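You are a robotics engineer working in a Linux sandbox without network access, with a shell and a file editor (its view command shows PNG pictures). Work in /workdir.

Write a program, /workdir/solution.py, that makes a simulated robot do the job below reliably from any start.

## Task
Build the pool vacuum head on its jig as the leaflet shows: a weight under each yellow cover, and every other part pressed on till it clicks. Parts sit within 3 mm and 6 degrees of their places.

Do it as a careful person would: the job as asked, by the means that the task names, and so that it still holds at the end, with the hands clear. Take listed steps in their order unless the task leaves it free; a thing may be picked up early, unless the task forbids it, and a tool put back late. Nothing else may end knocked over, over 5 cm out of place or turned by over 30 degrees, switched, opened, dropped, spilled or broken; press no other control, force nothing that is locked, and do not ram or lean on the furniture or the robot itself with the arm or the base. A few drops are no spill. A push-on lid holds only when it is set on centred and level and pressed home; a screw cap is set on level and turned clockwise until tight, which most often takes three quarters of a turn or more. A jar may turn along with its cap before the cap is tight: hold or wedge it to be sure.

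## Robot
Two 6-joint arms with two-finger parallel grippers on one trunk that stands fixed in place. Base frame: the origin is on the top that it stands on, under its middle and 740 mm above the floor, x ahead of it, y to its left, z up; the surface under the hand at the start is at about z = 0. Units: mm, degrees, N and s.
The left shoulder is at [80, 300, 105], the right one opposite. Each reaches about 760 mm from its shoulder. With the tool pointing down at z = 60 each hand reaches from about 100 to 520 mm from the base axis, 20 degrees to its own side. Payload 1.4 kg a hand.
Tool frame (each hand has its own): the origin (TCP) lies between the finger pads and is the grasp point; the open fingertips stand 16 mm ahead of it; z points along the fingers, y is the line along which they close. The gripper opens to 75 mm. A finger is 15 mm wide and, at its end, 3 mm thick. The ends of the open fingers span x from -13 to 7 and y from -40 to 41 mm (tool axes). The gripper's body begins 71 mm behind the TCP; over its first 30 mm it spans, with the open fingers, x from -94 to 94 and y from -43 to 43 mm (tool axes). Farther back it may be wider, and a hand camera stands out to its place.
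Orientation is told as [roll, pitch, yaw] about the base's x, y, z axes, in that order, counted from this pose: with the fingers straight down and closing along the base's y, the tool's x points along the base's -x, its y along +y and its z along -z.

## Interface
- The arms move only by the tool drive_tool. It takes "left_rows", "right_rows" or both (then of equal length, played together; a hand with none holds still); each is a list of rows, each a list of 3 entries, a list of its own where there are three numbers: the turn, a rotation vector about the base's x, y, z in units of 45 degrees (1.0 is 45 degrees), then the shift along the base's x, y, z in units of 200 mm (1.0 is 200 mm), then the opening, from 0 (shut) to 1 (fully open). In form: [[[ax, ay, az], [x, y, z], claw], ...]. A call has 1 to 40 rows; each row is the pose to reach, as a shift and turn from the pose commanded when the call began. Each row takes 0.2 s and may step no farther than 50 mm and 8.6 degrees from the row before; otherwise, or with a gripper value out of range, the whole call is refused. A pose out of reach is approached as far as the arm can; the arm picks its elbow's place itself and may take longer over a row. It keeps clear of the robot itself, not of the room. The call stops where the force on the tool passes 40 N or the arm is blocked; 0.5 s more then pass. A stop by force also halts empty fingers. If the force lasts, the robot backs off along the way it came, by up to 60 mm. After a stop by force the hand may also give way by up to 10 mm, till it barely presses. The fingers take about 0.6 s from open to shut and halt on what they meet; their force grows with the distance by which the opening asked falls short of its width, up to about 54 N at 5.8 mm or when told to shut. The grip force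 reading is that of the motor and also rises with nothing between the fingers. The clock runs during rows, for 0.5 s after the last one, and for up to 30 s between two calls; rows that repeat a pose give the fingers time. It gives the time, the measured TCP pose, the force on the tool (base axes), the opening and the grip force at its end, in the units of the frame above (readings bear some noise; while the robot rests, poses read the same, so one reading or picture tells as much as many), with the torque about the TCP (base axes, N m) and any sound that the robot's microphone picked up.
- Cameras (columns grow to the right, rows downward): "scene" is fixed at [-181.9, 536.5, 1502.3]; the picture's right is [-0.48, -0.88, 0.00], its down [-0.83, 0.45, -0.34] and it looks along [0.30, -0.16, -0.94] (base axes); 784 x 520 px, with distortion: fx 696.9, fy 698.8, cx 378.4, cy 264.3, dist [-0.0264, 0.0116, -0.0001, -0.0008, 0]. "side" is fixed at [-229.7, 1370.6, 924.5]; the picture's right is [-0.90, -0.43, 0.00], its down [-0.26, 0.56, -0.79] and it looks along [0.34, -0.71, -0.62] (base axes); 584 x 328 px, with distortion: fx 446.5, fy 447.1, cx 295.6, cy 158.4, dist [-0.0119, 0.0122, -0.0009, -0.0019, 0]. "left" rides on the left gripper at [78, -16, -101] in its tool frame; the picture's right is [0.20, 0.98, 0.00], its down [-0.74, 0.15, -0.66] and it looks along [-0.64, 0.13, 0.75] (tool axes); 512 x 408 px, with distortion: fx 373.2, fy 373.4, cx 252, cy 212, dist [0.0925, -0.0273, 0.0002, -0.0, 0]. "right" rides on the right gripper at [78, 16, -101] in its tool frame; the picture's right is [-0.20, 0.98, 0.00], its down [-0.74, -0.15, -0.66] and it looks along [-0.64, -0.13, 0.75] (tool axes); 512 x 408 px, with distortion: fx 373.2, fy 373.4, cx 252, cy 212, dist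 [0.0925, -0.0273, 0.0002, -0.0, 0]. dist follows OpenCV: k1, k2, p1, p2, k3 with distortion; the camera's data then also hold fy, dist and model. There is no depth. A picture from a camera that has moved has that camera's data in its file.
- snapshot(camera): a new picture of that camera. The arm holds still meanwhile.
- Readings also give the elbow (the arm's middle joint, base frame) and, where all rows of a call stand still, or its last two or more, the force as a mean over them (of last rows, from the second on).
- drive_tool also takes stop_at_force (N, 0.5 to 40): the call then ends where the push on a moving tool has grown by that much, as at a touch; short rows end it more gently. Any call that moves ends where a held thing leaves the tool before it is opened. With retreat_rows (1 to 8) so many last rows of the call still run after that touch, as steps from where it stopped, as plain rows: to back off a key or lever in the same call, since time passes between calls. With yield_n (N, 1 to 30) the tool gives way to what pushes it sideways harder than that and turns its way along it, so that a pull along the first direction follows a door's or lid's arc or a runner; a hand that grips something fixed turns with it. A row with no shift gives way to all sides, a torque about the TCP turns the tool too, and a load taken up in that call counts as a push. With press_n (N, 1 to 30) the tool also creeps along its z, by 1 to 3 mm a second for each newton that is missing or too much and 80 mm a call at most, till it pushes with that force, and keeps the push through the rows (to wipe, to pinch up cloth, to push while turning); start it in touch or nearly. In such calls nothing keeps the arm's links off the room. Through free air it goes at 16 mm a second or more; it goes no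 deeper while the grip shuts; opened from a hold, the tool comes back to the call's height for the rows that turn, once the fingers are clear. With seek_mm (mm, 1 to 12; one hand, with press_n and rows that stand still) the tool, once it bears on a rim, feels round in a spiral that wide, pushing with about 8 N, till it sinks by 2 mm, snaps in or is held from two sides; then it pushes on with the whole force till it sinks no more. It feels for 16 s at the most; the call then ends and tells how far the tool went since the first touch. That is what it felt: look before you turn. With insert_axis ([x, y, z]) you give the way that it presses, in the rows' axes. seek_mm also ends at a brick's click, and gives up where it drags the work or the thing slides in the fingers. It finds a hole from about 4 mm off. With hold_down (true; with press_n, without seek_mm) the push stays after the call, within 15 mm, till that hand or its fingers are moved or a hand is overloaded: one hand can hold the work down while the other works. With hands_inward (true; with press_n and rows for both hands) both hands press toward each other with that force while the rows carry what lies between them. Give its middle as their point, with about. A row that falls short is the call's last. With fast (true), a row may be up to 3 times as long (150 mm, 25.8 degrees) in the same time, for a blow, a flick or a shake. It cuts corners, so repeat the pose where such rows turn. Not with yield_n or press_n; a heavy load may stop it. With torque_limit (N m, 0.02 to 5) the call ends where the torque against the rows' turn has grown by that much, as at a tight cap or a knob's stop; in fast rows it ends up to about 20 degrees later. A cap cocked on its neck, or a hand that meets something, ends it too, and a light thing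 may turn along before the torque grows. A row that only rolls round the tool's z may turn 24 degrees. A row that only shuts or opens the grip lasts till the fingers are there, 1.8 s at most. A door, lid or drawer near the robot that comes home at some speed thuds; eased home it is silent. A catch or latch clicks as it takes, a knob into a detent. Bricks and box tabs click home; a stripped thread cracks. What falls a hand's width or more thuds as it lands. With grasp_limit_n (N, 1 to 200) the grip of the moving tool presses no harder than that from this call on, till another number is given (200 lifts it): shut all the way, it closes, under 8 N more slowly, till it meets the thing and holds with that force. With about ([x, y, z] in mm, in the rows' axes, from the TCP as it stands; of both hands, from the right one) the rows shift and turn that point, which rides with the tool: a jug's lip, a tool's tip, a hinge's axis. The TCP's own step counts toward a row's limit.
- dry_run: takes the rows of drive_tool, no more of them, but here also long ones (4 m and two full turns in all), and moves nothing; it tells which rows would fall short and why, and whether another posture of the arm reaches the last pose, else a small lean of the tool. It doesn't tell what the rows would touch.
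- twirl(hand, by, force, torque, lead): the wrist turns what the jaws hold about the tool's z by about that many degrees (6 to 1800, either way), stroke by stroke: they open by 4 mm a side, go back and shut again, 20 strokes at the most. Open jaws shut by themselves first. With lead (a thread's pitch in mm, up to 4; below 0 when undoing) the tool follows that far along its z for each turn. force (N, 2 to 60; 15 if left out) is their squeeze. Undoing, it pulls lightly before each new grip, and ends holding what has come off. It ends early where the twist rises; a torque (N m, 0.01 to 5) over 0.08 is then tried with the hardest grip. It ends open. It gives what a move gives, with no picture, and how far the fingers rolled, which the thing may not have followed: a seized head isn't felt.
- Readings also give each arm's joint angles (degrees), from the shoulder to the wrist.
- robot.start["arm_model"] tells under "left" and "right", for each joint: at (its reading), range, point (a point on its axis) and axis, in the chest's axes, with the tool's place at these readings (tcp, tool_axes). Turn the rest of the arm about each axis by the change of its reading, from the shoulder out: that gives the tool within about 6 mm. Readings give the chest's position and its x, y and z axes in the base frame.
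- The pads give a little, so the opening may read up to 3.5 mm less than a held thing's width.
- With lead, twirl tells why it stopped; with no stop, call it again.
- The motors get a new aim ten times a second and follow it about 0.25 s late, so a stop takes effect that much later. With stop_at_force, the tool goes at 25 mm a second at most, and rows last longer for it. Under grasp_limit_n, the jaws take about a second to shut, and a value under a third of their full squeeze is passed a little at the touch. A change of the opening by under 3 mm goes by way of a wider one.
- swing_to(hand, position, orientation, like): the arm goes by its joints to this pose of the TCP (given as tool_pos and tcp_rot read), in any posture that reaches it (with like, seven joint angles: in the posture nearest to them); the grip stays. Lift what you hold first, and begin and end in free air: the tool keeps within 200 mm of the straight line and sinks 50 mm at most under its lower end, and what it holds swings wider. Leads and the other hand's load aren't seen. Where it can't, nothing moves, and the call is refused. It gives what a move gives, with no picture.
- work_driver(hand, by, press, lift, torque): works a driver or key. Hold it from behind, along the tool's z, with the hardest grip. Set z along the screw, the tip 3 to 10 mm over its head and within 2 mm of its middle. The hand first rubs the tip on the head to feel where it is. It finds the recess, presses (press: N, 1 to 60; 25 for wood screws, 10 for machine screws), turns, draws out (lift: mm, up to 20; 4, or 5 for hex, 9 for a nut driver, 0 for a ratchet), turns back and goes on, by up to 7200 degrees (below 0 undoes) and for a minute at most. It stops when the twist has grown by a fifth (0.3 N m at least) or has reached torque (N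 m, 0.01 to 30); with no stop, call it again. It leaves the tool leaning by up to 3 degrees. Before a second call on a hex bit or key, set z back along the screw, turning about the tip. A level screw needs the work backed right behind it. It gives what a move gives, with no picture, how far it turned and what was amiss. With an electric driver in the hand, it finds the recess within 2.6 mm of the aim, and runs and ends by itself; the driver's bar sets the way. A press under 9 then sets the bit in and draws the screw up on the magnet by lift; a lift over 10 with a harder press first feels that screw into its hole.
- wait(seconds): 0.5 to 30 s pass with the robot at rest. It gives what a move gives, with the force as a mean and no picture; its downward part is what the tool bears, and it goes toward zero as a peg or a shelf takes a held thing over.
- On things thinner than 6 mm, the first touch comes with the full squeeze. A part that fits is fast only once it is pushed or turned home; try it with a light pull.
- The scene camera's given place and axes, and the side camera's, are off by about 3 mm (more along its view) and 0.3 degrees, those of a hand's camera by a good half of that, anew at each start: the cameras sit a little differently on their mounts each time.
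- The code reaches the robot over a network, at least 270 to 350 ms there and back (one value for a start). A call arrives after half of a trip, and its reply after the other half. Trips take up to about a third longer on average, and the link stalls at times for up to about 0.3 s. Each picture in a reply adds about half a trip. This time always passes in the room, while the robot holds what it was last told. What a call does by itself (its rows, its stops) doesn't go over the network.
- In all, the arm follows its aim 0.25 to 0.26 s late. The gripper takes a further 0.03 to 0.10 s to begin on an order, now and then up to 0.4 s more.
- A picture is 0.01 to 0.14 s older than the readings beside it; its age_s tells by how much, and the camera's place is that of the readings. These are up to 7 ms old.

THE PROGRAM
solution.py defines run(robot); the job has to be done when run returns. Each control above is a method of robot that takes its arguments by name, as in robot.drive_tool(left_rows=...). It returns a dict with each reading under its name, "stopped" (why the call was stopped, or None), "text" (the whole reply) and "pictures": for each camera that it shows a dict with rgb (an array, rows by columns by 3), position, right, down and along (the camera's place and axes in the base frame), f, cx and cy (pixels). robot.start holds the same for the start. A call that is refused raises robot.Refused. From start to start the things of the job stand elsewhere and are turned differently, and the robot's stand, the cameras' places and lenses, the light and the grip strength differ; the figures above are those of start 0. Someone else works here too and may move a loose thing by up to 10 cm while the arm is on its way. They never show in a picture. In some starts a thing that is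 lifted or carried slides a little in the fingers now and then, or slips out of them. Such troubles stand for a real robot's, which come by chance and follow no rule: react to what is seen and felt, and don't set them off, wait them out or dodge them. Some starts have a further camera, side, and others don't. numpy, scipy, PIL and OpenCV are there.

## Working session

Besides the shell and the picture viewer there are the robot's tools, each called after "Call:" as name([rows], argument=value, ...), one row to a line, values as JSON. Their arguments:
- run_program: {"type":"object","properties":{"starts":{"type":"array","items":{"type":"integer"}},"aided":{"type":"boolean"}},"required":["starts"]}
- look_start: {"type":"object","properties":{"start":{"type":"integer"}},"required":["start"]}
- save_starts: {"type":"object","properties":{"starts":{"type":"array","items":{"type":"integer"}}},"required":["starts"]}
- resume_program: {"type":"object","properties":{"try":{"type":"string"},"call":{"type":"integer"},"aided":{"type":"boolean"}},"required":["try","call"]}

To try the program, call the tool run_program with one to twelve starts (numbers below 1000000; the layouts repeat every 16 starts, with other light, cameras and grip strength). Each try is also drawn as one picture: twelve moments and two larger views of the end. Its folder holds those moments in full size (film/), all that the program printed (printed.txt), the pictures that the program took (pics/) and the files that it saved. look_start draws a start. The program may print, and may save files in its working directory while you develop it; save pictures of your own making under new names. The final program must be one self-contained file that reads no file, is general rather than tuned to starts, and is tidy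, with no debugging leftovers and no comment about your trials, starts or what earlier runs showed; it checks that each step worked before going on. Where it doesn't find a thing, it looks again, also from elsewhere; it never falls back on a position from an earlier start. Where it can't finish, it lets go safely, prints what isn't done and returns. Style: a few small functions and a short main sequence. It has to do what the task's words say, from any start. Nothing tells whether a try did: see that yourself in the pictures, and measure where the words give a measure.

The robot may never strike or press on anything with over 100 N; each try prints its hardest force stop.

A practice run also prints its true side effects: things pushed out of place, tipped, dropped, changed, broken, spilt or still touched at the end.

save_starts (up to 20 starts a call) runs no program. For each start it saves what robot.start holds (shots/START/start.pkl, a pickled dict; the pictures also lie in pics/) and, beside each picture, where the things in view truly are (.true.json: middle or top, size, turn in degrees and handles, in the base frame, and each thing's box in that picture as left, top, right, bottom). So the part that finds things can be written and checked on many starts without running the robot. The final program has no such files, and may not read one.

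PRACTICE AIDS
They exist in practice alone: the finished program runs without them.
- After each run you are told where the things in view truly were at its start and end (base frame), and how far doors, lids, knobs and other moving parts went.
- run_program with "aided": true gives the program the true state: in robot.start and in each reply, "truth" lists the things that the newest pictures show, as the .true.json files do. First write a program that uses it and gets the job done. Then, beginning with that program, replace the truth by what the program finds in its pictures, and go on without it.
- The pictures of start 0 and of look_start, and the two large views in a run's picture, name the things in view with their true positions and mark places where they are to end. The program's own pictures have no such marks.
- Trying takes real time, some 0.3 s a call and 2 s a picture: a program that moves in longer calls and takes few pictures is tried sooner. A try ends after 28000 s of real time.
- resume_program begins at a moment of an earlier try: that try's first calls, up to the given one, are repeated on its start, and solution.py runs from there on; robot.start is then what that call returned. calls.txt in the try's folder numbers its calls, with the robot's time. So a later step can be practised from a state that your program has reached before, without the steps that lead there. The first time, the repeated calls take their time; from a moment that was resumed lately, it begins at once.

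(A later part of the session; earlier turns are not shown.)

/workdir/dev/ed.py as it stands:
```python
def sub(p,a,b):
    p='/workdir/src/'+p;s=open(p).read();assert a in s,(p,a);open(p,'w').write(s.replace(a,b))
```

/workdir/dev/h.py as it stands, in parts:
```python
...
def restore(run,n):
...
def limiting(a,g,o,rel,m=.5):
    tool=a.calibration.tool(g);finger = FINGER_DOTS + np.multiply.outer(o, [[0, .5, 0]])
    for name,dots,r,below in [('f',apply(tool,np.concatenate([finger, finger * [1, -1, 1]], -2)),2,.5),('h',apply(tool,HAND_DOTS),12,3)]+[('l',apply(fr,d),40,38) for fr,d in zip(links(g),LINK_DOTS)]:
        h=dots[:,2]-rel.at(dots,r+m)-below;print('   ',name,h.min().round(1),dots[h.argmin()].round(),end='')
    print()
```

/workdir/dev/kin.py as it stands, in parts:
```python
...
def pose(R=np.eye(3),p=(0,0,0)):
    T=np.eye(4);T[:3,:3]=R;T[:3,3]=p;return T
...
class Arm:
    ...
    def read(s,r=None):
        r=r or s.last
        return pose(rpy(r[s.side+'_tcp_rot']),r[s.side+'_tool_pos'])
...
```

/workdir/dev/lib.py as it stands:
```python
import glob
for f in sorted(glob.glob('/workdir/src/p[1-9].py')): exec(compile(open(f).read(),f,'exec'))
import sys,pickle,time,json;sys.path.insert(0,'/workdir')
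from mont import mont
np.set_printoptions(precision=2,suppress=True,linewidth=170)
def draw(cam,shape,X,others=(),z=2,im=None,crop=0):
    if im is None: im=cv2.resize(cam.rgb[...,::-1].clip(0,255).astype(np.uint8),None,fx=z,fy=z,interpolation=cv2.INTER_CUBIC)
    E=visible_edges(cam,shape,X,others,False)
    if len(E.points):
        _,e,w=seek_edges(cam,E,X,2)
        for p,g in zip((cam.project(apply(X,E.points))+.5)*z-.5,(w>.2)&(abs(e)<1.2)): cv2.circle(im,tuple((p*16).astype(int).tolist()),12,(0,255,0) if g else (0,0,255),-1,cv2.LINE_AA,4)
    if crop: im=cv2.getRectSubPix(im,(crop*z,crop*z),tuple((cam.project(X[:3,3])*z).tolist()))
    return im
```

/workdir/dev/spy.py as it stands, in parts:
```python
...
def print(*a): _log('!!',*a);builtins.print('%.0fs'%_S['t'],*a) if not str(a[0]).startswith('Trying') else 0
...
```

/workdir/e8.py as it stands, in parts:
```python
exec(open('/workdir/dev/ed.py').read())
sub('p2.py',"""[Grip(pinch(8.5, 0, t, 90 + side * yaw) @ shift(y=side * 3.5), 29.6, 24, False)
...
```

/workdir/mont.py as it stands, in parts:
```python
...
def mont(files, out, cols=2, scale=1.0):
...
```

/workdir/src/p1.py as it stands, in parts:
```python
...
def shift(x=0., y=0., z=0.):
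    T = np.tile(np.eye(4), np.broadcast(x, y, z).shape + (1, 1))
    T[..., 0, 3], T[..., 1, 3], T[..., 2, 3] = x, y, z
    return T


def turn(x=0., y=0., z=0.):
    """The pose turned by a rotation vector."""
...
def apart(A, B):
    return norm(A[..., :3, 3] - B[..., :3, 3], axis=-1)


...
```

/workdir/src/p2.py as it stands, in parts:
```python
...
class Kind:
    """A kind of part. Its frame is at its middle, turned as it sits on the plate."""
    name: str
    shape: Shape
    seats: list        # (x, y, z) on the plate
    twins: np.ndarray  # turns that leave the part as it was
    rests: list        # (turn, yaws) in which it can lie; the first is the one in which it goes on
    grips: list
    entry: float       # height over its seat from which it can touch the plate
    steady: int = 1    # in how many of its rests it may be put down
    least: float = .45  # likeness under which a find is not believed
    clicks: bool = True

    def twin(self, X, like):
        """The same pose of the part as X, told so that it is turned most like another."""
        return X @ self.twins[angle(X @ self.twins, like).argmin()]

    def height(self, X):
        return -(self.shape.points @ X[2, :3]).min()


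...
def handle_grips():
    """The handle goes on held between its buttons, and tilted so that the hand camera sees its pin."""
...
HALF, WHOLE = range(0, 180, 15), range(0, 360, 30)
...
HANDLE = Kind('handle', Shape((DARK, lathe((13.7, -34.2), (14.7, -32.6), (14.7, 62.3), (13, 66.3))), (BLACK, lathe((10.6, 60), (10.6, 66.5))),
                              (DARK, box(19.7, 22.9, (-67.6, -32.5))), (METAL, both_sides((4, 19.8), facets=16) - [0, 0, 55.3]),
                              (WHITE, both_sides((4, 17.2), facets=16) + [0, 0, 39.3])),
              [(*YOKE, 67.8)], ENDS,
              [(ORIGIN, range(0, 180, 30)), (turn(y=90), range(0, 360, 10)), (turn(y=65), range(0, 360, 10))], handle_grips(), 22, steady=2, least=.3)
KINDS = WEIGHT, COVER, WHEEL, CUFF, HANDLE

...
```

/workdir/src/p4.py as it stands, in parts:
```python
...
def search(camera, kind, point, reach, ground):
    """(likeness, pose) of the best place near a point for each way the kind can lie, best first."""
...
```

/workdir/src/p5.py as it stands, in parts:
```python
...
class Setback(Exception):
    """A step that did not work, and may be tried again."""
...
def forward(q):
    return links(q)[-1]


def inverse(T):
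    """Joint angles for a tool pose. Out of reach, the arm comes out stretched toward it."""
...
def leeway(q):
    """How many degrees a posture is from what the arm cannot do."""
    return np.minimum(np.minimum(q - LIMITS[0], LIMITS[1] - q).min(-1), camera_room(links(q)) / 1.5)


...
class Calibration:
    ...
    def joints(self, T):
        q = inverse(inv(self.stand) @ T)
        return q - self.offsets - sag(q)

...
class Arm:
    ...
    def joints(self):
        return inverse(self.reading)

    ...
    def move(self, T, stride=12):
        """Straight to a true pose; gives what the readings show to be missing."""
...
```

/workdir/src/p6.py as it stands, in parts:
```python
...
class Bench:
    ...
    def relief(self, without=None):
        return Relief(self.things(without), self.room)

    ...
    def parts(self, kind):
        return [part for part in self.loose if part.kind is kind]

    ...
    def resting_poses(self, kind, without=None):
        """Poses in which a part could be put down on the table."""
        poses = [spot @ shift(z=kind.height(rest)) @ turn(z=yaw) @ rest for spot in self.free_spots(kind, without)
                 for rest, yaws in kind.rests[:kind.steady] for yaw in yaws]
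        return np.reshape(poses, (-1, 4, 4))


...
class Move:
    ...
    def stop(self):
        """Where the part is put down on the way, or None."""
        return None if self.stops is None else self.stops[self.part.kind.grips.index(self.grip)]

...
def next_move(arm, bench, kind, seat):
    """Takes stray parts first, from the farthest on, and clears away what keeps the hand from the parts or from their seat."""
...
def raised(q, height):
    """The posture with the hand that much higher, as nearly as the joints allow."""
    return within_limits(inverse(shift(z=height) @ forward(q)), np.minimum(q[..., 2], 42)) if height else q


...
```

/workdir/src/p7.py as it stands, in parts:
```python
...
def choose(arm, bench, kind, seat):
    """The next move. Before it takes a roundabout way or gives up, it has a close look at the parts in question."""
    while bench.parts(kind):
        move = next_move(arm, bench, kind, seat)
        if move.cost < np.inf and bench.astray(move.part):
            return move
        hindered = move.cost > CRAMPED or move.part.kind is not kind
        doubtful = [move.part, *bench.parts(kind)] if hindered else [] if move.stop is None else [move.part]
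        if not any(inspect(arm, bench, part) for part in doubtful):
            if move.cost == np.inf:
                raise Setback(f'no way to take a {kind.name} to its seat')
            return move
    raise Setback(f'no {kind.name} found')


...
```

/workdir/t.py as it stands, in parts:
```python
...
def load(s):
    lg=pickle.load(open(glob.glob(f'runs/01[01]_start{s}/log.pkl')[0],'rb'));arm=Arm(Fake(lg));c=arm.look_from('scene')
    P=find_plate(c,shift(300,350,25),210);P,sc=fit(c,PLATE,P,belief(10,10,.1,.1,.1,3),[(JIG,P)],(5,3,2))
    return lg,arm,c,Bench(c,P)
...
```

View /workdir/v/a.png

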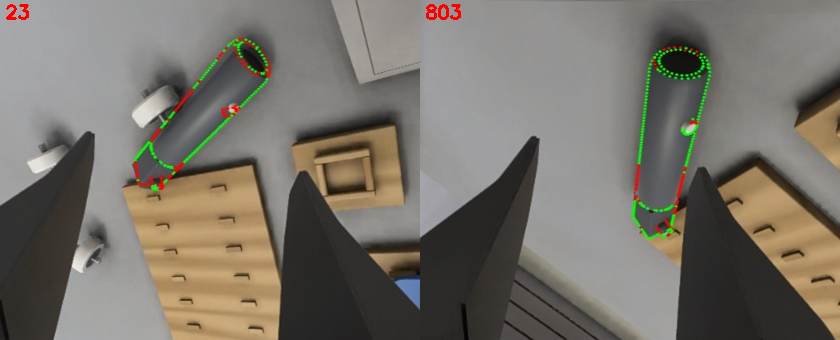

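```bash
cd /workdir; cat > t64.py <<'E'
exec(open('dev/h.py').read())
a,b=restore('029_start50',806)
h=b.parts(HANDLE)[0];print(h.pose.round(2),apart(h.pose,BASE),np.degrees(np.arctan2(*(h.pose-BASE)[1::-1,3])),len(b.shunned))
rel=b.relief(h)
tools=h.pose@HANDLE.twins[:,None]@np.array([g.pose for g in HANDLE.grips])
T=tools.reshape(-1,4,4);able=(T[:,2,2]<-.4)&(abs(T[:,2,1])<.45);print(len(T),able.sum())
q=a.calibration.joints(T);lw=leeway(q);over=raised(q,HOVER);ok2=apart(forward(over),shift(z=HOVER)@forward(q))<16
for i in np.flatnonzero(able&(lw>-3)):
    print(i%len(HANDLE.grips),q[i].round(),'lw %.0f'%lw[i],ok2[i],'yz %.2f zz %.2f'%(T[i,2,1],T[i,2,2]),'tip %.1f'%(T[i]@[0,0,16,1])[2],end='');limiting(a,q[i],36,rel,0)
E
python t64.py | cut -c1-220 | head -70
```

```text
[[ -0.5    0.72   0.48 485.18]
 [ -0.27   0.4   -0.88 648.53]
 [ -0.82  -0.57  -0.01  13.94]
 [  0.     0.     0.     1.  ]] 557.2669574958348 39.341942004833804 2
1014 144
18 [-20.  59.  50.  62. 123. -80.] lw 23 True yz 0.18 zz -0.85 tip 9.1    f -40.9 [526. 526.  27.]    h -187.8 [604. 521.  28.]    l 77.3 [241. 367. 210.]    l 52.1 [526. 472. 219.]    l -40.8 [537. 477. 146.]
19 [-20.  46.  78.  32. 125. -80.] lw 38 True yz 0.43 zz -0.78 tip 9.5    f -44.1 [523. 524.  20.]    h -167.3 [599. 519.  38.]    l 113.1 [215. 356. 246.]    l 113.2 [480. 451. 204.]    l -3.9 [509. 461. 137.]
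30 [-18.  64.  45.  66. 133. -75.] lw 18 True yz 0.18 zz -0.75 tip 9.6    f -56.9 [529. 525.  14.]    h -210.7 [606. 524.   8.]    l 32.5 [199. 345. 165.]    l -0.9 [544. 458. 196.]    l -84.6 [551. 460. 122.]
31 [-18.  52.  72.  36. 136. -76.] lw 42 True yz 0.43 zz -0.69 tip 9.9    f -65.8 [529. 525.   8.]    h -198.7 [606. 523.  20.]    l 97.0 [230. 354. 230.]    l 53.5 [504. 440. 184.]    l -55.8 [528. 448. 114.]
42 [-16.  73.  34.  74. 143. -70.] lw 7 True yz 0.18 zz -0.62 tip 10.2    f -73.2 [531. 526.   1.]    h -233.3 [608. 529. -11.]    l 12.8 [208. 344. 146.]    l -61.0 [563. 448. 169.]    l -131.7 [562. 448.  95.]
43 [-16.  59.  62.  44. 146. -70.] lw 32 True yz 0.43 zz -0.57 tip 10.5    f -84.4 [534. 528.  -4.]    h -226.2 [611. 531.   3.]    l 74.6 [247. 353. 208.]    l -9.1 [529. 434. 161.]    l -110.7 [546. 439.  89.]
55 [-15.  70.  47.  58. 155. -62.] lw 20 True yz 0.43 zz -0.44 tip 11.1    f -86.5 [524. 526. -22.]    h -244.9 [626. 500.   7.]    l 19.5 [207. 339. 152.]    l -80.9 [556. 433. 135.]    l -164.6 [562. 435.  62.]
213 [-21.  63.  50.  60. 138. -79.] lw 23 True yz 0.18 zz -0.69 tip 10.3    f 4.4 [497. 552.   5.]    h -177.8 [599. 528.  31.]    l 62.7 [247. 373. 196.]    l 9.0 [530. 485. 183.]    l -77.7 [539. 488. 110.]
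214 [-25.  56.  55.  57. 123. -85.] lw 28 True yz 0.18 zz -0.85 tip 9.5    f 4.3 [474. 627.   5.]    h -124.5 [590. 531.  68.]    l 84.7 [230. 379. 218.]    l 88.1 [504. 505. 220.]    l -7.5 [519. 511. 147.]
215 [-29.  52.  56.  57. 107. -90.] lw 28 True yz 0.18 zz -0.95 tip 9.0    f 4.2 [475. 625.   5.]    h -55.8 [546. 541.  51.]    l 95.9 [217. 387. 229.]    l 155.7 [480. 533. 247.]    l 57.6 [496. 542. 176.]
216 [-34.  52.  53.  61.  91. -95.] lw 23 True yz 0.18 zz -0.98 tip 8.9    f 4.4 [475. 624.   5.]    h 24.0 [505. 533.  71.]    l 102.1 [167. 373. 192.]    l 201.1 [375. 514. 291.]    l 137.7 [472. 580. 194.]
217 [ -40.   56.   44.   69.   75. -101.] lw 17 True yz 0.18 zz -0.95 tip 9.0    f 3.3 [473. 629.   4.]    h 54.6 [436. 623.  67.]    l 94.7 [164. 386. 184.]    l 207.0 [320. 515. 298.]    l 152.6 [448. 621. 200.]
227 [-21.  52.  73.  32. 140. -80.] lw 38 True yz 0.43 zz -0.63 tip 10.6    f -4.8 [500. 554.  -4.]    h -157.6 [594. 525.  41.]    l 95.1 [228. 365. 228.]    l 60.4 [492. 467. 171.]    l -51.1 [519. 478. 103.]
228 [-24.  44.  81.  27. 124. -85.] lw 33 True yz 0.43 zz -0.78 tip 9.9    f -0.7 [477. 628.  -0.]    h -96.4 [551. 537.  23.]    l 117.1 [206. 367. 250.]    l 144.9 [459. 482. 203.]    l 29.4 [491. 496. 138.]
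229 [-29.  39.  84.  27. 107. -90.] lw 28 True yz 0.43 zz -0.87 tip 9.4    f -0.8 [477. 627.  -0.]    h -50.0 [538. 536.  50.]    l 151.4 [154. 352. 214.]    l 172.0 [429. 506. 228.]    l 101.9 [462. 524. 164.]
230 [-35.  37.  84.  30.  89. -95.] lw 23 True yz 0.43 zz -0.90 tip 9.3    f -0.6 [478. 625.  -0.]    h 13.1 [507. 534.  67.]    l 154.6 [145. 359. 218.]    l 179.7 [368. 514. 271.]    l 124.3 [434. 560. 180.]
231 [ -41.   38.   79.   37.   72. -101.] lw 17 True yz 0.43 zz -0.88 tip 9.4    f -1.6 [476. 631.  -1.]    h 38.4 [426. 617.  51.]    l 152.1 [141. 370. 215.]    l 196.4 [384. 580. 252.]    l 129.9 [409. 601. 186.]
232 [ -46.   44.   70.   48.   56. -109.] lw 9 True yz 0.43 zz -0.79 tip 9.8    f -2.3 [477. 629.  -2.]    h 32.1 [391. 721.  44.]    l 142.4 [141. 385. 205.]    l 203.1 [372. 627. 250.]    l 132.9 [389. 644. 180.]
381 [-25.  61.  54.  54. 138. -84.] lw 27 True yz 0.18 zz -0.69 tip 10.7    f 4.7 [482. 578.   5.]    h -97.9 [554. 537.  25.]    l 70.3 [238. 383. 203.]    l 38.3 [512. 509. 183.]    l -54.2 [524. 515. 110.]
382 [-28.  55.  57.  53. 122. -89.] lw 29 True yz 0.18 zz -0.85 tip 9.9    f 4.6 [460. 653.   5.]    h -41.2 [545. 540.  62.]    l 88.0 [223. 388. 221.]    l 114.5 [488. 529. 220.]    l 16.3 [504. 538. 148.]
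383 [-33.  52.  56.  56. 106. -93.] lw 25 True yz 0.18 zz -0.95 tip 9.4    f 4.5 [460. 652.   5.]    h 38.5 [485. 542.  41.]    l 102.3 [170. 370. 191.]    l 191.7 [465. 558. 248.]    l 120.4 [482. 569. 176.]
384 [-38.  53.  50.  62.  90. -98.] lw 20 True yz 0.18 zz -0.98 tip 9.2    f 4.8 [461. 650.   5.]    h 56.5 [448. 601.  69.]    l 99.5 [165. 381. 189.]    l 206.7 [364. 534. 289.]    l 147.3 [457. 607. 194.]
385 [ -43.   59.   37.   73.   75. -104.] lw 10 False yz 0.18 zz -0.95 tip 9.3    f 3.6 [458. 655.   4.]    h 55.0 [422. 649.  67.]    l 88.2 [163. 396. 177.]    l 198.6 [312. 534. 290.]    l 153.2 [433. 648. 200.]
395 [-25.  51.  76.  26. 139. -85.] lw 33 True yz 0.43 zz -0.63 tip 10.9    f -4.4 [485. 580.  -4.]    h -93.3 [551. 535.  26.]    l 99.3 [221. 374. 232.]    l 88.6 [474. 491. 170.]    l -27.6 [504. 504. 104.]
396 [-28.  43.  82.  25. 122. -89.] lw 29 True yz 0.43 zz -0.78 tip 10.2    f -0.4 [462. 654.   0.]    h -36.3 [533. 534.  60.]    l 143.7 [162. 355. 207.]    l 146.4 [444. 506. 202.]    l 53.0 [476. 523. 138.]
397 [-33.  39.  84.  26. 105. -94.] lw 24 True yz 0.43 zz -0.87 tip 9.8    f -0.5 [463. 653.   0.]    h 20.8 [470. 554.  32.]    l 151.2 [150. 359. 214.]    l 169.8 [379. 507. 256.]    l 108.4 [447. 551. 165.]
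398 [-39.  37.  82.  31.  88. -99.] lw 19 True yz 0.43 zz -0.90 tip 9.6    f -0.2 [463. 652.   0.]    h 30.7 [455. 562.  52.]    l 153.2 [142. 366. 216.]    l 182.9 [356. 536. 271.]    l 125.0 [419. 587. 181.]
399 [ -44.   40.   76.   39.   71. -105.] lw 13 True yz 0.43 zz -0.88 tip 9.7    f -1.3 [461. 657.  -1.]    h 38.8 [411. 643.  51.]    l 161.0 [139. 377. 212.]    l 206.7 [372. 606. 254.]    l 139.4 [394. 627. 187.]
400 [ -50.   48.   63.   53.   55. -113.] lw 5 True yz 0.43 zz -0.79 tip 10.2    f -2.0 [462. 656.  -1.]    h 32.4 [376. 747.  44.]    l 136.5 [140. 394. 199.]    l 204.6 [361. 655. 252.]    l 133.5 [374. 670. 181.]
126 [-20.  65.  39.  77. 153. 109.] lw 9 True yz -0.18 zz -0.48 tip 10.9    f 1.9 [493. 593.   2.]    h -249.5 [620. 483.  -8.]    l 31.5 [198. 350. 164.]    l 20.9 [541. 473. 215.]    l -49.7 [540. 473. 141.]
127 [-19.  50.  71.  46. 155. 109.] lw 9 True yz -0.43 zz -0.44 tip 11.1    f -2.9 [496. 595.  -2.]    h -242.3 [623. 485.   2.]    l 102.9 [224. 357. 236.]    l 86.0 [497. 452. 203.]    l -15.9 [513. 458. 131.]
138 [-22.  57.  49.  67. 143. 100.] lw 18 True yz -0.18 zz -0.62 tip 10.2    f 1.7 [493. 592.   2.]    h -215.8 [616. 478.  19.]    l 81.0 [236. 372. 214.]    l 84.7 [517. 488. 236.]    l -5.3 [525. 492. 162.]
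139 [-22.  43.  79.  36. 144. 100.] lw 18 True yz -0.43 zz -0.57 tip 10.5    f -3.1 [497. 594.  -3.]    h -204.1 [614. 477.  27.]    l 119.8 [206. 359. 253.]    l 148.6 [468. 465. 220.]    l 36.9 [494. 475. 151.]
150 [-25.  53.  53.  62. 133.  95.] lw 23 True yz -0.18 zz -0.75 tip 9.6    f 1.7 [494. 591.   2.]    h -182.1 [611. 478.  46.]    l 93.3 [224. 378. 226.]    l 133.4 [496. 508. 252.]    l 37.8 [510. 515. 179.]
151 [-25.  39.  83.  31. 133.  94.] lw 24 True yz -0.43 zz -0.69 tip 9.9    f -3.1 [497. 593.  -3.]    h -159.4 [602. 473.  52.]    l 151.3 [157. 346. 214.]    l 186.6 [444. 481. 233.]    l 85.4 [475. 496. 167.]
162 [-29.  51.  55.  59. 122.  90.] lw 28 True yz -0.18 zz -0.85 tip 9.1    f 2.0 [495. 590.   2.]    h -142.7 [604. 482.  72.]    l 99.5 [215. 385. 232.]    l 174.3 [477. 531. 263.]    l 76.3 [494. 540. 191.]
163 [-29.  36.  85.  29. 122.  90.] lw 28 True yz -0.43 zz -0.78 tip 9.5    f -2.9 [498. 591.  -2.]    h -115.5 [589. 474.  76.]    l 155.2 [150. 350. 218.]    l 186.0 [424. 502. 242.]    l 122.0 [456. 520. 178.]
220 [-28.  53.  56.  57. 137.  91.] lw 27 True yz -0.18 zz -0.69 tip 10.3    f 2.1 [475. 626.   3.]    h -169.3 [595. 512.  33.]    l 95.1 [219. 386. 228.]    l 148.9 [483. 529. 244.]    l 47.5 [499. 538. 172.]
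221 [-33.  50.  56.  56. 121.  85.] lw 29 True yz -0.18 zz -0.85 tip 9.5    f 2.4 [476. 624.   3.]    h -109.8 [585. 516.  73.]    l 108.8 [167. 371. 194.]    l 201.4 [375. 508. 291.]    l 136.1 [475. 574. 192.]
222 [-39.  52.  51.  60. 105.  80.] lw 24 True yz -0.18 zz -0.95 tip 9.0    f 3.2 [477. 622.   4.]    h -50.6 [570. 530. 109.]    l 102.3 [162. 382. 191.]    l 206.8 [357. 539. 294.]    l 153.0 [451. 615. 200.]
223 [-44.  58.  40.  67.  89.  75.] lw 13 False yz -0.18 zz -0.98 tip 8.9    f 4.4 [477. 621.   5.]    h 41.1 [532. 535. 134.]    l 91.3 [160. 397. 178.]    l 200.2 [307. 539. 290.]    l 148.5 [429. 658. 196.]
234 [-28.  39.  84.  27. 137.  90.] lw 28 True yz -0.43 zz -0.63 tip 10.6    f -2.7 [478. 627.  -2.]    h -152.1 [590. 509.  40.]    l 150.6 [155. 352. 214.]    l 168.7 [433. 502. 225.]    l 92.1 [466. 520. 161.]
235 [-34.  36.  86.  26. 120.  85.] lw 33 True yz -0.43 zz -0.78 tip 9.9    f -2.4 [479. 626.  -2.]    h -82.5 [570. 508.  77.]    l 155.3 [145. 357. 218.]    l 177.0 [368. 508. 268.]    l 122.9 [437. 554. 179.]
236 [-40.  36.  83.  28. 102.  80.] lw 38 True yz -0.43 zz -0.87 tip 9.4    f -1.7 [479. 624.  -1.]    h -13.0 [548. 517. 110.]    l 154.6 [139. 366. 218.]    l 184.6 [348. 541. 274.]    l 130.3 [412. 595. 186.]
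237 [-46.  41.  76.  34.  85.  75.] lw 43 True yz -0.43 zz -0.90 tip 9.3    f -0.6 [480. 622.  -0.]    h 40.2 [433. 602.  52.]    l 160.3 [138. 379. 211.]    l 200.1 [366. 612. 247.]    l 135.2 [391. 638. 182.]
238 [-50.  49.  65.  44.  69.  69.] lw 38 True yz -0.43 zz -0.88 tip 9.4    f -0.7 [477. 627.  -0.]    h 17.2 [391. 703.  29.]    l 134.6 [140. 396. 198.]    l 188.5 [358. 659. 236.]    l 120.1 [376. 681. 167.]
239 [-54.  62.  45.  60.  54.  62.] lw 18 True yz -0.43 zz -0.79 tip 9.8    f -0.6 [478. 626.  -0.]    h -9.1 [399. 714.   3.]    l 106.1 [145. 416. 171.]    l 167.0 [358. 707. 214.]    l 94.9 [368. 721. 142.]
388 [-32.  51.  58.  52. 137.  86.] lw 31 True yz -0.18 zz -0.69 tip 10.7    f 2.4 [461. 652.   3.]    h -136.1 [581. 538.  33.]    l 105.0 [170. 368. 192.]    l 187.5 [465. 552. 244.]    l 108.0 [485. 564. 173.]
389 [-37.  51.  55.  55. 120.  81.] lw 28 True yz -0.18 zz -0.85 tip 9.9    f 2.7 [461. 650.   3.]    h -73.2 [570. 542.  73.]    l 105.0 [163. 377. 193.]    l 201.7 [362. 527. 291.]    l 136.9 [461. 601. 193.]
390 [-42.  54.  47.  61. 104.  77.] lw 20 True yz -0.18 zz -0.95 tip 9.4    f 3.5 [462. 648.   4.]    h 13.3 [536. 540. 103.]    l 101.6 [159. 390. 187.]    l 209.7 [308. 525. 301.]    l 153.7 [437. 642. 201.]
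391 [-47.  64.  30.  72.  89.  72.] lw 3 False yz -0.18 zz -0.98 tip 9.2    f 4.8 [463. 647.   5.]    h 56.9 [429. 634.  69.]    l 81.9 [159. 407. 167.]    l 199.0 [263. 520. 280.]    l 149.2 [415. 684. 196.]
402 [-32.  39.  85.  22. 135.  86.] lw 32 True yz -0.43 zz -0.63 tip 10.9    f -2.4 [464. 654.  -2.]    h -128.9 [575. 535.  40.]    l 151.3 [151. 357. 214.]    l 165.9 [381. 502. 252.]    l 105.5 [451. 546. 162.]
403 [-38.  36.  85.  24. 118.  81.] lw 37 True yz -0.43 zz -0.78 tip 10.2    f -2.1 [464. 652.  -2.]    h -56.0 [556. 534.  77.]    l 154.6 [142. 363. 218.]    l 176.6 [355. 529. 268.]    l 123.7 [423. 581. 180.]
404 [-44.  38.  81.  29. 100.  77.] lw 41 True yz -0.43 zz -0.87 tip 9.8    f -1.4 [465. 650.  -1.]    h 28.1 [516. 528.  98.]    l 164.6 [137. 373. 216.]    l 202.3 [369. 594. 249.]    l 140.0 [398. 621. 187.]
405 [-49.  43.  72.  36.  83.  72.] lw 45 True yz -0.43 zz -0.90 tip 9.6    f -0.2 [465. 648.   0.]    h 40.6 [418. 628.  53.]    l 156.4 [136. 387. 207.]    l 201.1 [353. 638. 248.]    l 136.0 [377. 664. 183.]
406 [-54.  52.  58.  48.  68.  66.] lw 31 True yz -0.43 zz -0.88 tip 9.7    f -0.4 [463. 654.   0.]    h 17.6 [376. 729.  30.]    l 139.4 [138. 405. 190.]    l 189.8 [345. 686. 237.]    l 120.9 [361. 707. 168.]
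407 [-57.  71.  28.  71.  54.  58.] lw 1 True yz -0.43 zz -0.79 tip 10.2    f -3.7 [450. 669.   6.]    h -8.8 [384. 740.   3.]    l 81.1 [175. 476. 172.]    l 168.2 [345. 735. 215.]    l 95.6 [353. 747. 143.]
```

```bash
cd /workdir; cat >> t64.py <<'E'
print('---')
for i in (16,17,18,186,187,188,199,200,201,202,203,216): print(i,q[i].round(),lw[i].round(),able[i],T[i,2,:3].round(2))
print(len(HANDLE.grips))
E
python t64.py | sed -n '/---/,$p'
```

```text
---
16 [-21.  79.  16. 105. 119. -81.] -17.0 True [ 0.48 -0.34 -0.81]
17 [-21.  76.  16.  93. 121. -80.] -11.0 True [ 0.51 -0.08 -0.86]
18 [-20.  59.  50.  62. 123. -80.] 23.0 True [ 0.5   0.18 -0.85]
186 [-25.  78.  16. 103. 121. -85.] -15.0 True [ 0.48 -0.34 -0.81]
187 [-29.  76.  16. 104. 107. -89.] -16.0 True [ 0.25 -0.34 -0.91]
188 [-33.  74.  16. 105.  94. -93.] -17.0 True [ 0.01 -0.34 -0.94]
199 [-22.  80.  16.  91. 136. -80.] -11.0 True [ 0.71 -0.08 -0.7 ]
200 [-25.  76.  16.  91. 122. -85.] -11.0 True [ 0.51 -0.08 -0.86]
201 [-29.  73.  16.  91. 107. -89.] -11.0 True [ 0.27 -0.08 -0.96]
202 [-34.  71.  16.  93.  93. -94.] -11.0 True [ 0.01 -0.08 -1.  ]
203 [-39.  71.  16.  96.  78. -99.] -11.0 True [-0.25 -0.08 -0.97]
216 [-34.  52.  53.  61.  91. -95.] 23.0 True [ 0.01  0.18 -0.98]
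507
```

```bash
cd /workdir; cat > e.py <<'E'
exec(open('/workdir/dev/ed.py').read())
sub('p2.py','''    steady: int = 1    # in how many of its rests it may be put down
''','''    steady: int = 1    # in how many of its rests it may be put down
    rolled: tuple = ()  # further rests for that, which look much like those
''')
sub('p2.py','''handle_grips(), 22, steady=2, least=.3)''','''handle_grips(), 22,
              steady=2, rolled=((turn(y=90) @ turn(z=-30), WHOLE), (turn(y=90) @ turn(z=30), WHOLE)), least=.3)''')
sub('p6.py','''for rest, yaws in kind.rests[:kind.steady] for yaw''','''for rest, yaws in (*kind.rests[:kind.steady], *kind.rolled) for yaw''')
sub('p7.py','''            if move.cost == np.inf:
                raise Setback(f'no way to take a {kind.name} to its seat')
            return move
''','''            if move.cost < np.inf:
                return move
            for part in doubtful:
                part.measured = False
            raise Setback(f'no way to take a {kind.name} to its seat')
''')
E
python e.py; cat > t65.py <<'E'
exec(open('dev/h.py').read())
a,b=restore('029_start50',806)
h=b.parts(HANDLE)[0];S=b.plate@shift(*HANDLE.seats[0]);X0=h.pose
for roll in (0,10,20,35,50,60,70):
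  h.pose=X0@turn(z=roll);o='roll %d %s: '%(roll,h.pose[2,:3].round(2))
  for n in range(5):
    t=time.time();m=next_move(a,b,HANDLE,S);o+='%.0f (%.0fs skew %d) '%(m.cost,time.time()-t,m.skew[2])
    if m.stop is None: break
    h.pose=m.stop;o+=str(m.stop[2,:3].round(1))+' > '
  print(o,flush=True)
E
python t65.py
```

```text
roll 0 [-0.82 -0.57 -0.01]: 63 (8s skew 0) [-0.9 -0.5  0. ] > 34 (7s skew 0) [0. 0. 1.] > 9 (0s skew 0) 
roll 10 [-0.91 -0.42 -0.01]: 68 (9s skew 0) [-0.9 -0.5  0. ] > 34 (10s skew 0) [0. 0. 1.] > 9 (0s skew 0) 
roll 20 [-0.97 -0.25 -0.01]: 59 (10s skew 0) [-0.9 -0.5  0. ] > 34 (10s skew 0) [0. 0. 1.] > 9 (0s skew 0) 
roll 35 [-1.    0.   -0.01]: 61 (10s skew 0) [-1.  0.  0.] > 33 (7s skew 0) [0. 0. 1.] > 8 (0s skew 0) 
roll 50 [-0.96  0.26 -0.01]: 58 (7s skew 0) [-1.  0.  0.] > 33 (6s skew 0) [0. 0. 1.] > 8 (0s skew 0) 
roll 60 [-0.9   0.43 -0.01]: 63 (8s skew 0) [-0.9  0.5  0. ] > 33 (10s skew 0) [0. 0. 1.] > 8 (0s skew 0) 
roll 70 [-0.82  0.58 -0.01]: 67 (7s skew 0) [-0.9  0.5  0. ] > 33 (8s skew 0) [0. 0. 1.] > 8 (0s skew 0) 
```

```bash
cd /workdir; cat > t66.py <<'E'
import re,glob
for f in sorted(glob.glob('runs/02[3489]*/out.txt')):
    L=open(f).read().split('\n')
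    for i,l in enumerate(L):
        if l.startswith(' picked wheel') and 'stop (' in l:
            held=next((x for x in L[i+1:i+4] if ' held ' in x),'');pd=next((x for x in L[i+1:i+6] if 'put down' in x),'')
            at=re.search(r'stop \(array\(\[(.*?)\]\), array\(\[(.*?)\]',l);xy=[float(v) for v in at.group(1).split(',')][:2]
            res=''
            for j in range(i+1,len(L)):
                m=re.match(r' plan wheel at \[(.*?)\]',L[j])
                if m and abs(complex(*[float(v) for v in m.group(1).split()[:2]])-complex(*xy))<55:
                    res=m.group(1)+' '+L[j+1][2:70];break
            c=lambda s:re.sub(r'\s+',' ',re.sub(r'\.(?=[ \],]|$)','',s))
            print(f[5:-8].replace('_start',':'),c(re.search(r'w \d+ skew.*? q \[.*?\]',l).group(0)),c(at.group(2)),l[-4:],'|',c(held[12:]),'|',c(pd[14:]),'|',c(res))
E
python t66.py | cut -c1-270
```

```text
023:44 w 38 skew [-0 0 0] q [-40 61 44 33 87 -4] 0, 0, 1 36.5 | (0.81 0.82) 0.81/2 [ 0.2 0.2 -0.2] [-0 -0 -0.1] |  1.8 -0.3 -0.4 0.4 0.1 -0.6 -0.4 0.7 2.6 1.6 -2.2 | 331 75 20 #743 m_whe 0.19/4 [26.4 2.1 -1.4] [-0.3 -2.7 -0.9]
023:44 w 38 skew [ 0 -0 0] q [ 50 10 129 7 130 44] 0, 0, 1 36.3 | (0.77 0.77) 0.77/2 [0.4 1 0.4] [-0 0 -0.3] |  1.4 0.7 -0.8 -1.3 -0.2 0.0 -0.5 -0.1 0.3 1.9 0.9 -1.3 | 328 75 18 #785 m_whe 0.72/4 [ 1.2 -0.3 1.2] [ 18.6 -17.1 178 ]
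023:45 w 14 skew [-18 -6 0] q [-48 1 133 71 89 -32] 0, 0, 1 12.2 | (0.23 0.44) 0.44/28 [-10.4 9.8 -4 ] [10.8 8.3 -1.1] |  -0.4 -0.6 -0.1 -0.4 0.6 2.0 0.8 -1.0 | 328 75 23 #677 m_whe 0.72/4 [ 3.7 4.2 -3.7] [7.4 8.7 0.7]
023:46 w 38 skew [ 0 -0 -16] q [ -9 2 121 56 90 65] 0, 0, 1 37.6 | (0.26 0.38) 0.38/28 [ 1 0 -1.8] [-9.4 -9.5 0.1] |  2.1 -0.7 -1.2 0.1 -0.2 1.0 -0.1 0.7 1.8 0.7 -0.4 | 275 25 18 #682 m_whe 0.83/4 [-4.3 2.8 1.4] [ 22.6 -17.2 17 ]
023:48 w 38 skew [-23 14 0] q [-51 39 88 7 111 20] 0, 0, 1 37.1 | 0.19 0.86) 0.86/28 [-2.1 -0.5 -2.1] [ 1.2 26.4 7.4] |  |  93 573 14 #89 m_whe 0.84/4 [-0.3 -0.5 0.6] [ -64.5 -46.7 -130.3]
023:48 w 38 skew [0 0 0] q [-56 45 73 33 130 37] 0, 0, 1 36.6 | 0.75 0.76) 0.75/2 [-0.4 -0.4 -0 ] [ 0 -0 0.1] |  1.3 0.3 0.2 -0.3 -0.1 -0.0 0.8 2.1 0.8 -1.0 | 218 74 19 #460 m_whe 0.77/4 [-1 -0.1 -0.9] [ -12.9 36.4 -174.4]
023:48 w 38 skew [-0 0 0] q [-104 -14 150 14 47 -51] 0, 0, 1 36.7 | (0.69 0.78) 0.78/2 [-0.7 -0.8 -1.5] [ 0.1 -0.3 -1.9] |  0.3 -0.5 -1.0 -0.4 0.1 0.3 0.5 1.5 2.5 1.4 -1.4 | 270 2 19 #503 m_whe 0.72/4 [ 1.7 -1.3 0 ] [ 0.5 -0.5 0.2]
023:51 w 38 skew [ 0 -0 0] q [-39 56 50 52 55 -13] 0, 0, 1 36.3 | (0.66 0.76) 0.76/2 [-0.1 -0.6 -2.7] [-0.2 0.3 -0.7] |  0.2 -1.4 -0.4 0.0 -0.3 -0.4 0.7 1.8 0.5 -1.4 | 290 36 19 #639 m_whe 0.60/4 [ 4.8 1.2 -0.1] [-2.4 5.2 0.8]
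024:49 w 38 skew [ -0 -10 8] q [-32 60 48 21 79 -23] 0, 0, 1 37.2 | (0.50 0.70) 0.70/2 [-0.5 0.9 0.3] [-5.7 3.4 -2.1] |  -0.1 -0.6 -0.1 0.7 0.7 0.9 1.4 0.8 2.1 0.9 0.1 | 209 618 20 #654 m_whe 0.78/4 [ 1.9 -2.5 -1.6] [-11.4 15.3 173.5]
024:55 w 38 skew [-0 0 0] q [-60 62 38 74 111 -50] 0, 0, 1 36.2 | 0.89 0.94) 0.89/2 [-0.1 0.4 -1.5] [ 0 -0.2 -0 ] |  -0.0 0.2 0.3 -0.1 0.3 0.5 2.0 0.8 -0.8 | 
024:56 w 14 skew [ 3 -10 0] q [ -30 75 17 68 114 -106] 0, 0, 1 13.1 | (0.47 0.78) 0.78/28 [-0.7 0.2 -1.6] [-13.9 -9.9 0.6] |  0.7 0.7 0.9 1.0 0.3 0.6 0.7 0.9 1.8 3.0 1.6 -1.4 | 339 89 17 #621 m_whe 0.62/4 [ 0.5 -0 2.2] [34 34.1 -0.8]
024:56 w 38 skew [ 0 -0 0] q [-33 69 25 53 82 18] 0, 0, 1 36.5 | (0.82 0.81) 0.82/2 [0.1 0.4 0.1] [-0.1 0 -0 ] |  0.6 -0.9 -0.3 -0.0 0.5 0.5 1.7 2.8 1.8 -1.6 | 174 633 20 #693 m_whe 0.60/4 [-2.9 3.6 -1.5] [ -9 -12.6 -0.6]
024:60 w 38 skew [-0 0 0] q [-42 61 43 33 86 -4] 0, 0, 1 36.5 | (0.81 0.81) 0.81/2 [0.1 0.2 0.4] [ 0 0 -0] |  1.1 0.3 0.2 0.8 0.5 0.1 1.0 2.1 1.5 -1.1 | 328 75 20 #635 m_whe 0.82/4 [ 3.1 -2 -1 ] [ 0.8 5.1 -0.5]
024:67 w 38 skew [ 0 0 -16] q [-46 61 51 16 106 30] 0, 0, 1 34.4 | 0.35 0.76) 0.76/28 [ -4.9 -0.2 -10.6] [ 0.2 -1 -1.4] |  0.2 0.3 -0.2 -0.2 0.5 0.7 1.9 0.8 -1.2 |  81 590 19 #371 m_whe 0.91/4 [-0.5 -2 0.7] [ 0.2 36.5 172.8]
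024:67 w 38 skew [ 0 -0 0] q [-37 48 62 46 67 1] 0, 0, 1 36.1 | 0.82 0.82) 0.82/2 [-0.3 -0.4 -0.1] [ 0 -0.1 0.1] |  1.0 0.5 0.4 1.4 0.3 1.5 2.3 1.6 -0.7 |  48 680 20 #541 m_whe 0.85/4 [-1.4 3.7 -0 ] [35 9.6 -0.1]
028:54 w 14 skew [-10 -16 0] q [-41 65 42 17 91 28] 0, 0, 1 13.1 | (0.60 0.73) 0.73/2 [ 1.6 -0.7 -3.6] [-0.5 -0.6 -0.3] |  1.0 -1.4 -0.4 -0.1 -0.5 -0.1 1.0 2.3 1.2 -1.7 | 370 136 20 #749 m_whe 0.69/4 [ 3.3 0.8 -1.2] [-28.1 -40 2.9]
028:65 w 38 skew [0 0 8] q [-34 63 45 23 74 -24] 0, 0, 1 36.8 | (0.52 0.70) 0.70/2 [1.2 2.1 1.4] [ 0.5 -1 -1.7] |  1.6 -0.3 -0.4 -0.4 0.3 1.1 1.8 0.0 -0.6 | 207 617 25 #675 m_whe 0.89/4 [ 0.3 -1.1 -2.7] [-0 -0.6 -4.7]
028:65 w 30 skew [ 0 -0 0] q [-40 62 50 12 80 16] 0, 0, 1 27.0 | (0.64 0.76) 0.76/2 [ 1.4 2.9 -0.7] [-2.7 1.3 -1 ] |  0.3 0.4 0.7 1.3 1.4 1.7 1.8 3.0 2.3 -1.2 | 211 618 20 #747 m_whe 0.88/4 [ 1.7 -0 -0.5] [ -0.9 -19.7 -1.2]
028:71 w 38 skew [-0 0 0] q [-59 59 44 70 112 -52] 0, 0, 1 36.3 | 0.25 0.89) 0.89/28 [-0.1 -1.3 -2.7] [ 1.7 -1.9 1 ] |  0.1 -0.3 0.3 0.6 0.6 1.7 2.8 1.5 -0.3 |  51 607 22 #415 m_whe 0.89/4 [-2.6 0.5 -1.6] [-71.6 70.8 147.5]
028:71 w 38 skew [-0 0 0] q [-68 50 58 40 84 -10] 0, 0, 1 37.0 | (0.82 0.81) 0.82/2 [ 0.8 -0.7 1 ] [0.1 0.1 0.1] |  2.3 0.4 -0.3 0.1 -0.2 -0.2 0.5 1.7 3.2 2.1 -1.2 | 330 75 19 #706 m_whe 0.72/4 [-0.8 0.2 -0 ] [-3.5 -3.1 -0.1]
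028:83 w 38 skew [ 0 -0 0] q [-37 52 55 50 66 -1] 0, 0, 1 36.2 | 0.66 0.66) 0.66/2 [-1.1 -0.5 -0.4] [ 0 -0.2 -0 ] |  -1.1 -0.7 -1.1 -0.4 0.6 1.8 3.2 1.9 -0.9 |  81 604 21 #385 m_whe 0.93/4 [ 1.2 5.9 -0.6] [ 8.1 -55 -170.7]
029:50 w 38 skew [-0 0 0] q [-58 54 54 36 84 -8] 0, 0, 1 36.2 | (0.77 0.75) 0.77/2 [-0.1 0.3 -0.4] [ 0 0 -0] |  -0.6 0.1 0.6 0.4 1.0 0.9 1.6 2.0 0.9 -0.9 | 328 75 19 #540 m_whe 0.18/4 [-22.5 11.1 -0.9] [ 2.3 -3.3 166.4]
029:50 w 38 skew [-0 -0 0] q [37 33 88 71 88 9] 0, 0, 1 36.8 | (0.79 0.84) 0.79/2 [0.2 0.3 0.7] [ 0 0.1 -0.2] |  1.2 -0.1 0.1 -0.3 -0.9 -0.2 0.8 2.0 0.9 -1.1 | 329 75 20 #572 m_whe 0.78/4 [-1.4 0 -0.8] [-0.7 -4.7 -3.1]
029:50 w 38 skew [-0 0 0] q [-54 63 44 28 66 -42] 0, 0, 1 36.5 | (0.79 0.81) 0.79/2 [0.5 0.1 0.9] [0 0 0] |  1.8 0.2 0.7 0.1 -0.2 0.2 0.9 2.2 0.9 -1.0 | 328 75 19 #646 m_whe 0.76/4 [-0.6 -4.3 -0.7] [16 -4.5 0.5]
029:50 w 38 skew [ 9 -25 8] q [-35 66 27 61 104 -7] 0, 0, 1 37.4 | (0.18 0.42) 0.42/28 [-5.4 -7.7 -5.7] [ 10.5 -10 -2.4] |  1.0 0.0 0.7 0.7 0.9 0.3 1.4 1.1 2.2 0.9 -0.4 | 328 74 18 #727 m_whe 0.68/4 [6.8 5.4 0.3] [ 19.3 -22.9 166 ]
029:57 w 38 skew [0 0 0] q [-38 12 120 20 122 59] 0, 0, 1 36.8 | 0.72 0.75) 0.72/2 [-1 -0.2 0 ] [ 0 -0.5 -0.4] |  1.2 -0.1 -0.3 -0.4 -0.1 1.0 2.5 1.4 0.1 | 109 571 20 #329 m_whe 0.96/4 [ 2.5 -0.6 -0.8] [-0.1 5.2 -0.4]
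029:57 w 38 skew [-0 0 0] q [-34 54 49 51 92 -25] 0, 0, 1 36.3 | (0.76 0.76) 0.76/2 [ 0.6 -0.4 0.5] [ 0.1 0.1 -0.1] |  0.9 0.1 0.8 1.7 0.8 0.5 0.5 1.9 0.6 0.1 | 340 88 19 #631 m_whe 0.88/4 [ 3.5 -0.2 -0.6] [ -17.3 -8 -178.5]
029:57 w 14 skew [ 0 0 -8] q [-55 71 26 40 53 -27] 0, 0, 1 12.9 | (0.58 0.73) 0.73/2 [ 2 -1.6 -2.6] [ 0.1 -0.3 0 ] |  2.2 -0.9 -0.9 -1.1 -0.7 -1.0 0.5 1.5 2.7 1.6 -3.7 | 289 37 19 #712 m_whe 0.72/4 [ 3.1 0.1 -0 ] [ 56 -46.3 162.5]
029:58 w 38 skew [0 0 0] q [-64 38 82 55 139 84] 0, 0, 1 36.2 | 0.76 0.77) 0.76/2 [ 1.4 -0.1 0.2] [-0 0.1 -0.2] |  0.7 0.7 -0.1 -0.1 0.1 1.5 2.6 1.4 -1.3 |  92 572 20 #483 m_whe 0.77/4 [ 2.1 2.2 -0.2] [ 0.2 -1.1 -0.7]
029:58 w 14 skew [0 0 8] q [-31 61 31 71 99 39] 0, 0, 1 13.1 | (0.77 0.81) 0.77/2 [0.1 0 0 ] [-0.2 0.2 0.2] |  1.1 -0.0 -0.0 0.3 -0.7 -0.0 0.2 0.2 0.4 0.6 0.3 1.5 2.8 1.5 -1.8 | 289 36 17 #787 m_whe 0.20/4 [ 9.8 26.2 1.6] [ 12.4 -21.7 170.6]
029:58 w 38 skew [ 0 -0 0] q [ 65 36 97 64 124 -60] 0, 0, 1 36.5 | (0.87 0.87) 0.87/2 [-0.4 0.3 -0.2] [ 0.1 0.1 -0 ] |  0.7 -0.7 -0.4 -0.0 0.5 1.2 0.9 0.8 0.8 1.9 0.5 -0.7 | 339 89 18 #824 m_whe 0.80/4 [-0.1 0.6 1.3] [ -21.7 -22.2 -177 ]
029:58 w 38 skew [-0 0 0] q [-44 54 54 34 70 -24] 0, 0, 1 36.6 | (0.73 0.74) 0.73/2 [-0 -0.1 -0.4] [ 0.1 0.1 -0.1] |  0.1 -0.6 -0.4 0.2 0.3 0.6 0.6 0.5 1.5 2.5 1.4 0.0 | 341 89 18 #903 m_whe 0.17/4 [-19.1 26.9 0.5] [ -0.1 0.1 -116.8]
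029:58 w 38 skew [-0 -0 0] q [34 31 90 68 86 13] 0, 0, 1 36.1 | (0.92 0.92) 0.92/2 [-0.3 0.1 -0.5] [-0 -0 -0] |  1.2 -0.7 -0.3 0.1 -0.7 -0.6 0.6 1.9 0.7 -1.4 | 290 37 19 #936 m_whe 0.77/4 [-0.4 -0.9 0 ] [ 7.9 -2 -0.7]
029:59 w 38 skew [0 0 0] q [-55 17 108 58 95 -58] 0, 0, 1 36.2 | 0.78 0.79) 0.78/2 [ 0.1 0.1 -0.2] [-0 0 -0.2] |  0.1 -0.8 -0.5 0.1 -0.3 0.1 0.8 2.0 1.0 0.2 |  95 574 20 #375 m_whe 0.85/4 [ 0.3 -0 0.1] [ 1.5 -6.4 177.5]
029:59 w 14 skew [-0 0 -8] q [-58 55 54 47 139 66] 0, 0, 1 12.9 | (0.70 0.72) 0.70/2 [-0.1 0 -0.1] [ 0 -0 -0] |  1.3 -0.2 -0.1 -0.3 -0.4 -0.2 1.0 2.0 0.9 -1.0 | 276 24 20 #703 m_whe 0.62/4 [4.2 1.6 0.2] [-4.3 3.8 -0 ]
029:93 w 14 skew [-26 -7 0] q [-75 -16 140 69 69 -60] 0, 0, 1 27.5 | (0.23 0.28) 0.23/28 [0.2 0.2 0 ] [-0 0 0] |  1.0 -1.0 -1.0 -0.3 -0.0 -0.5 0.2 0.2 1.4 2.9 1.9 -2.2 | 339 90 18 #630 m_whe 0.88/4 [ 1.3 0.1 -3.8] [-65.1 -59.9 152.3]
029:93 w 38 skew [ 0 -0 0] q [ 60 28 108 52 126 -77] 0, 0, 1 36.4 | (0.88 0.91) 0.88/2 [-0 -0 0.3] [0 0 0.5] |  0.6 0.6 0.7 0.3 0.3 0.7 1.9 0.8 -1.0 | 290 35 19 #663 m_whe 0.82/4 [ 0.1 -3.6 0 ] [ -12.6 -3.1 -177.2]
029:99 w 38 skew [0 0 0] q [-40 61 50 19 120 44] 0, 0, 1 37.3 | 0.17 0.31) 0.31/28 [-1 -1 -3.7] [ 0.6 26.9 3.4] |  1.1 0.9 0.9 1.9 0.5 0.6 |  79 590 24 #356 m_whe 0.90/4 [ 0.7 0.7 -3.8] [32.3 2.3 7.5]
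029:99 w 38 skew [ 0 -0 0] q [-36 50 57 49 71 4] 0, 0, 1 36.4 | 0.79 0.79) 0.79/2 [-0.3 -0.2 -0.2] [ 0 -0 0.2] |  0.6 0.2 -1.0 0.4 1.5 2.5 1.5 0.2 |  67 680 22 #522 m_whe 0.86/4 [-0 0.6 -1.2] [-19.6 70.5 164.4]
```

```bash
cd /workdir; grep -n -B7 -A1 "wheel is not where" runs/029_start58/out.txt runs/029_start50/out.txt | cut -d- -f3- | cut -c1-200 | grep -v "^$"; cat > t67.py <<'E'
exec(open('dev/h.py').read())
import re
ims=[]
for run,n in (('029_start58',787),('029_start58',903),('029_start50',540),('023_start44',743)):
    fs=sorted(f for f in glob.glob(f'runs/{run}/f0*_held.jpg') if int(f.split('/f')[-1][:4])<n);k=int(fs[-1].split('/f')[-1][:4])
    pose,tool,gap,keep=pickle.load(open(f'runs/{run}/f{k:04d}.pkl','rb'));print(run,k,'tool z-row',tool[2,:3].round(2),inverse(tool).round(),'held',(inv(tool)@keep[0][2])[:3,3].round(1),'axle',keep[0][2][:3,1].round(2),'closing',tool[:3,1].round(2))
    ims+=[cv2.imread(fs[-1])[:340],cv2.imread(glob.glob(f'runs/{run}/f{n:04d}_*')[0])[:340]]
mont(ims,'v/a.png',4,.6)
E
python t67.py
```

```text
 picked wheel at [523. 584.  18.] like 0.73 cost 23 w 14 skew [0. 0. 8.] q [-31.  61.  31.  71.  99.  39.] stop (array([290.,  36.,  19.]), array([0., 0., 1.])) gap 13.1
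  #765 held (0.77 0.81) 0.77/2 [0.1 0.  0. ] [-0.2  0.2  0.2]
 put down lags 1.1 -0.0 -0.0 0.3 -0.7 -0.0 0.2 0.2 0.4 0.6 0.3 1.5 2.8 1.5 -1.8
1459s cpu 268 call 784 survey [0, 0, 0, 0, 0] seated 14
 plan wheel at [289.  36.  17.] like 1.00 cost 2 w 14 skew [ 0. -0.  0.] q [48. 29. 87. 64. 90.  3.] stop None
  #787 m_whe 0.20/4 [ 9.8 26.2  1.6] [ 12.4 -21.7 170.6]
 picked None gap 38.1
runs/029_start58/out.txt:192:!! Trying again: the wheel is not where it was seen.
   found whe [312  67  15] 0.91;
 picked wheel at [528. 684.  18.] like 0.69 cost 25 w 38 skew [-0.  0.  0.] q [-44.  54.  54.  34.  70. -24.] stop (array([340.,  89.,  19.]), array([0., 0., 1.])) gap 36.6
  #884 held (0.73 0.74) 0.73/2 [-0.  -0.1 -0.4] [ 0.1  0.1 -0.1]
 put down lags 0.1 -0.6 -0.4 0.2 0.3 0.6 0.6 0.5 1.5 2.5 1.4 0.0
1740s cpu 354 call 900 survey [0, 0, 0, 0, 0] seated 15
 plan wheel at [341.  89.  18.] like 1.00 cost 2 w 14 skew [-0. -0.  0.] q [ 44.  21.  98.  61.  90. -76.] stop None
  #903 m_whe 0.17/4 [-19.1  26.9   0.5] [  -0.1    0.1 -116.8]
 picked None gap 38.2
runs/029_start58/out.txt:222:!! Trying again: the wheel is not where it was seen.
   found whe [307 109  15] 0.93;
 picked wheel at [386. 804.  19.] like 0.72 cost 27 w 38 skew [-0.  0.  0.] q [-58.  54.  54.  36.  84.  -8.] stop (array([328.,  75.,  19.]), array([0., 0., 1.])) gap 36.2
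  #524 held (0.77 0.75) 0.77/2 [-0.1  0.3 -0.4] [ 0.  0. -0.]
 put down lags -0.6 0.1 0.6 0.4 1.0 0.9 1.6 2.0 0.9 -0.9
1008s cpu 211 call 538 survey [0, 0, 0, 0, 0] seated 13
 plan wheel at [328.  75.  19.] like 1.00 cost 5 w 14 skew [0. 0. 0.] q [33. 21. 98. 61. 90. 78.] stop None
  #540 m_whe 0.18/4 [-22.5  11.1  -0.9] [  2.3  -3.3 166.4]
 picked None gap 37.6
runs/029_start50/out.txt:137:!! Trying again: the wheel is not where it was seen.
   found whe [301 100  15] 0.97;
029_start58 765 tool z-row [-0.02  0.   -1.  ] [49. 26. 81. 72. 90.  4.] held [-0.3  0.1 23. ] axle [ 0.7   0.71 -0.  ] closing [0.71 0.71 0.  ]
029_start58 884 tool z-row [-0.59  0.   -0.81] [ 39.  -5. 126.  23.  95.   7.] held [ 0.1 -0.1 10.3] axle [-0.87  0.5   0.  ] closing [0.5  0.87 0.  ]
029_start50 524 tool z-row [-0.53 -0.   -0.85] [ 40.  -1. 121.  29.  87.  -5.] held [ 0.4  0.2 11.1] axle [-0.71  0.71  0.  ] closing [ 0.71  0.71 -0.  ]
023_start44 724 tool z-row [-0.74  0.   -0.67] [ 54.  -3. 128.  23. 127.  43.] held [ 0.7  0.2 11.6] axle [-1. -0.  0.] closing [-0.  1.  0.]
```

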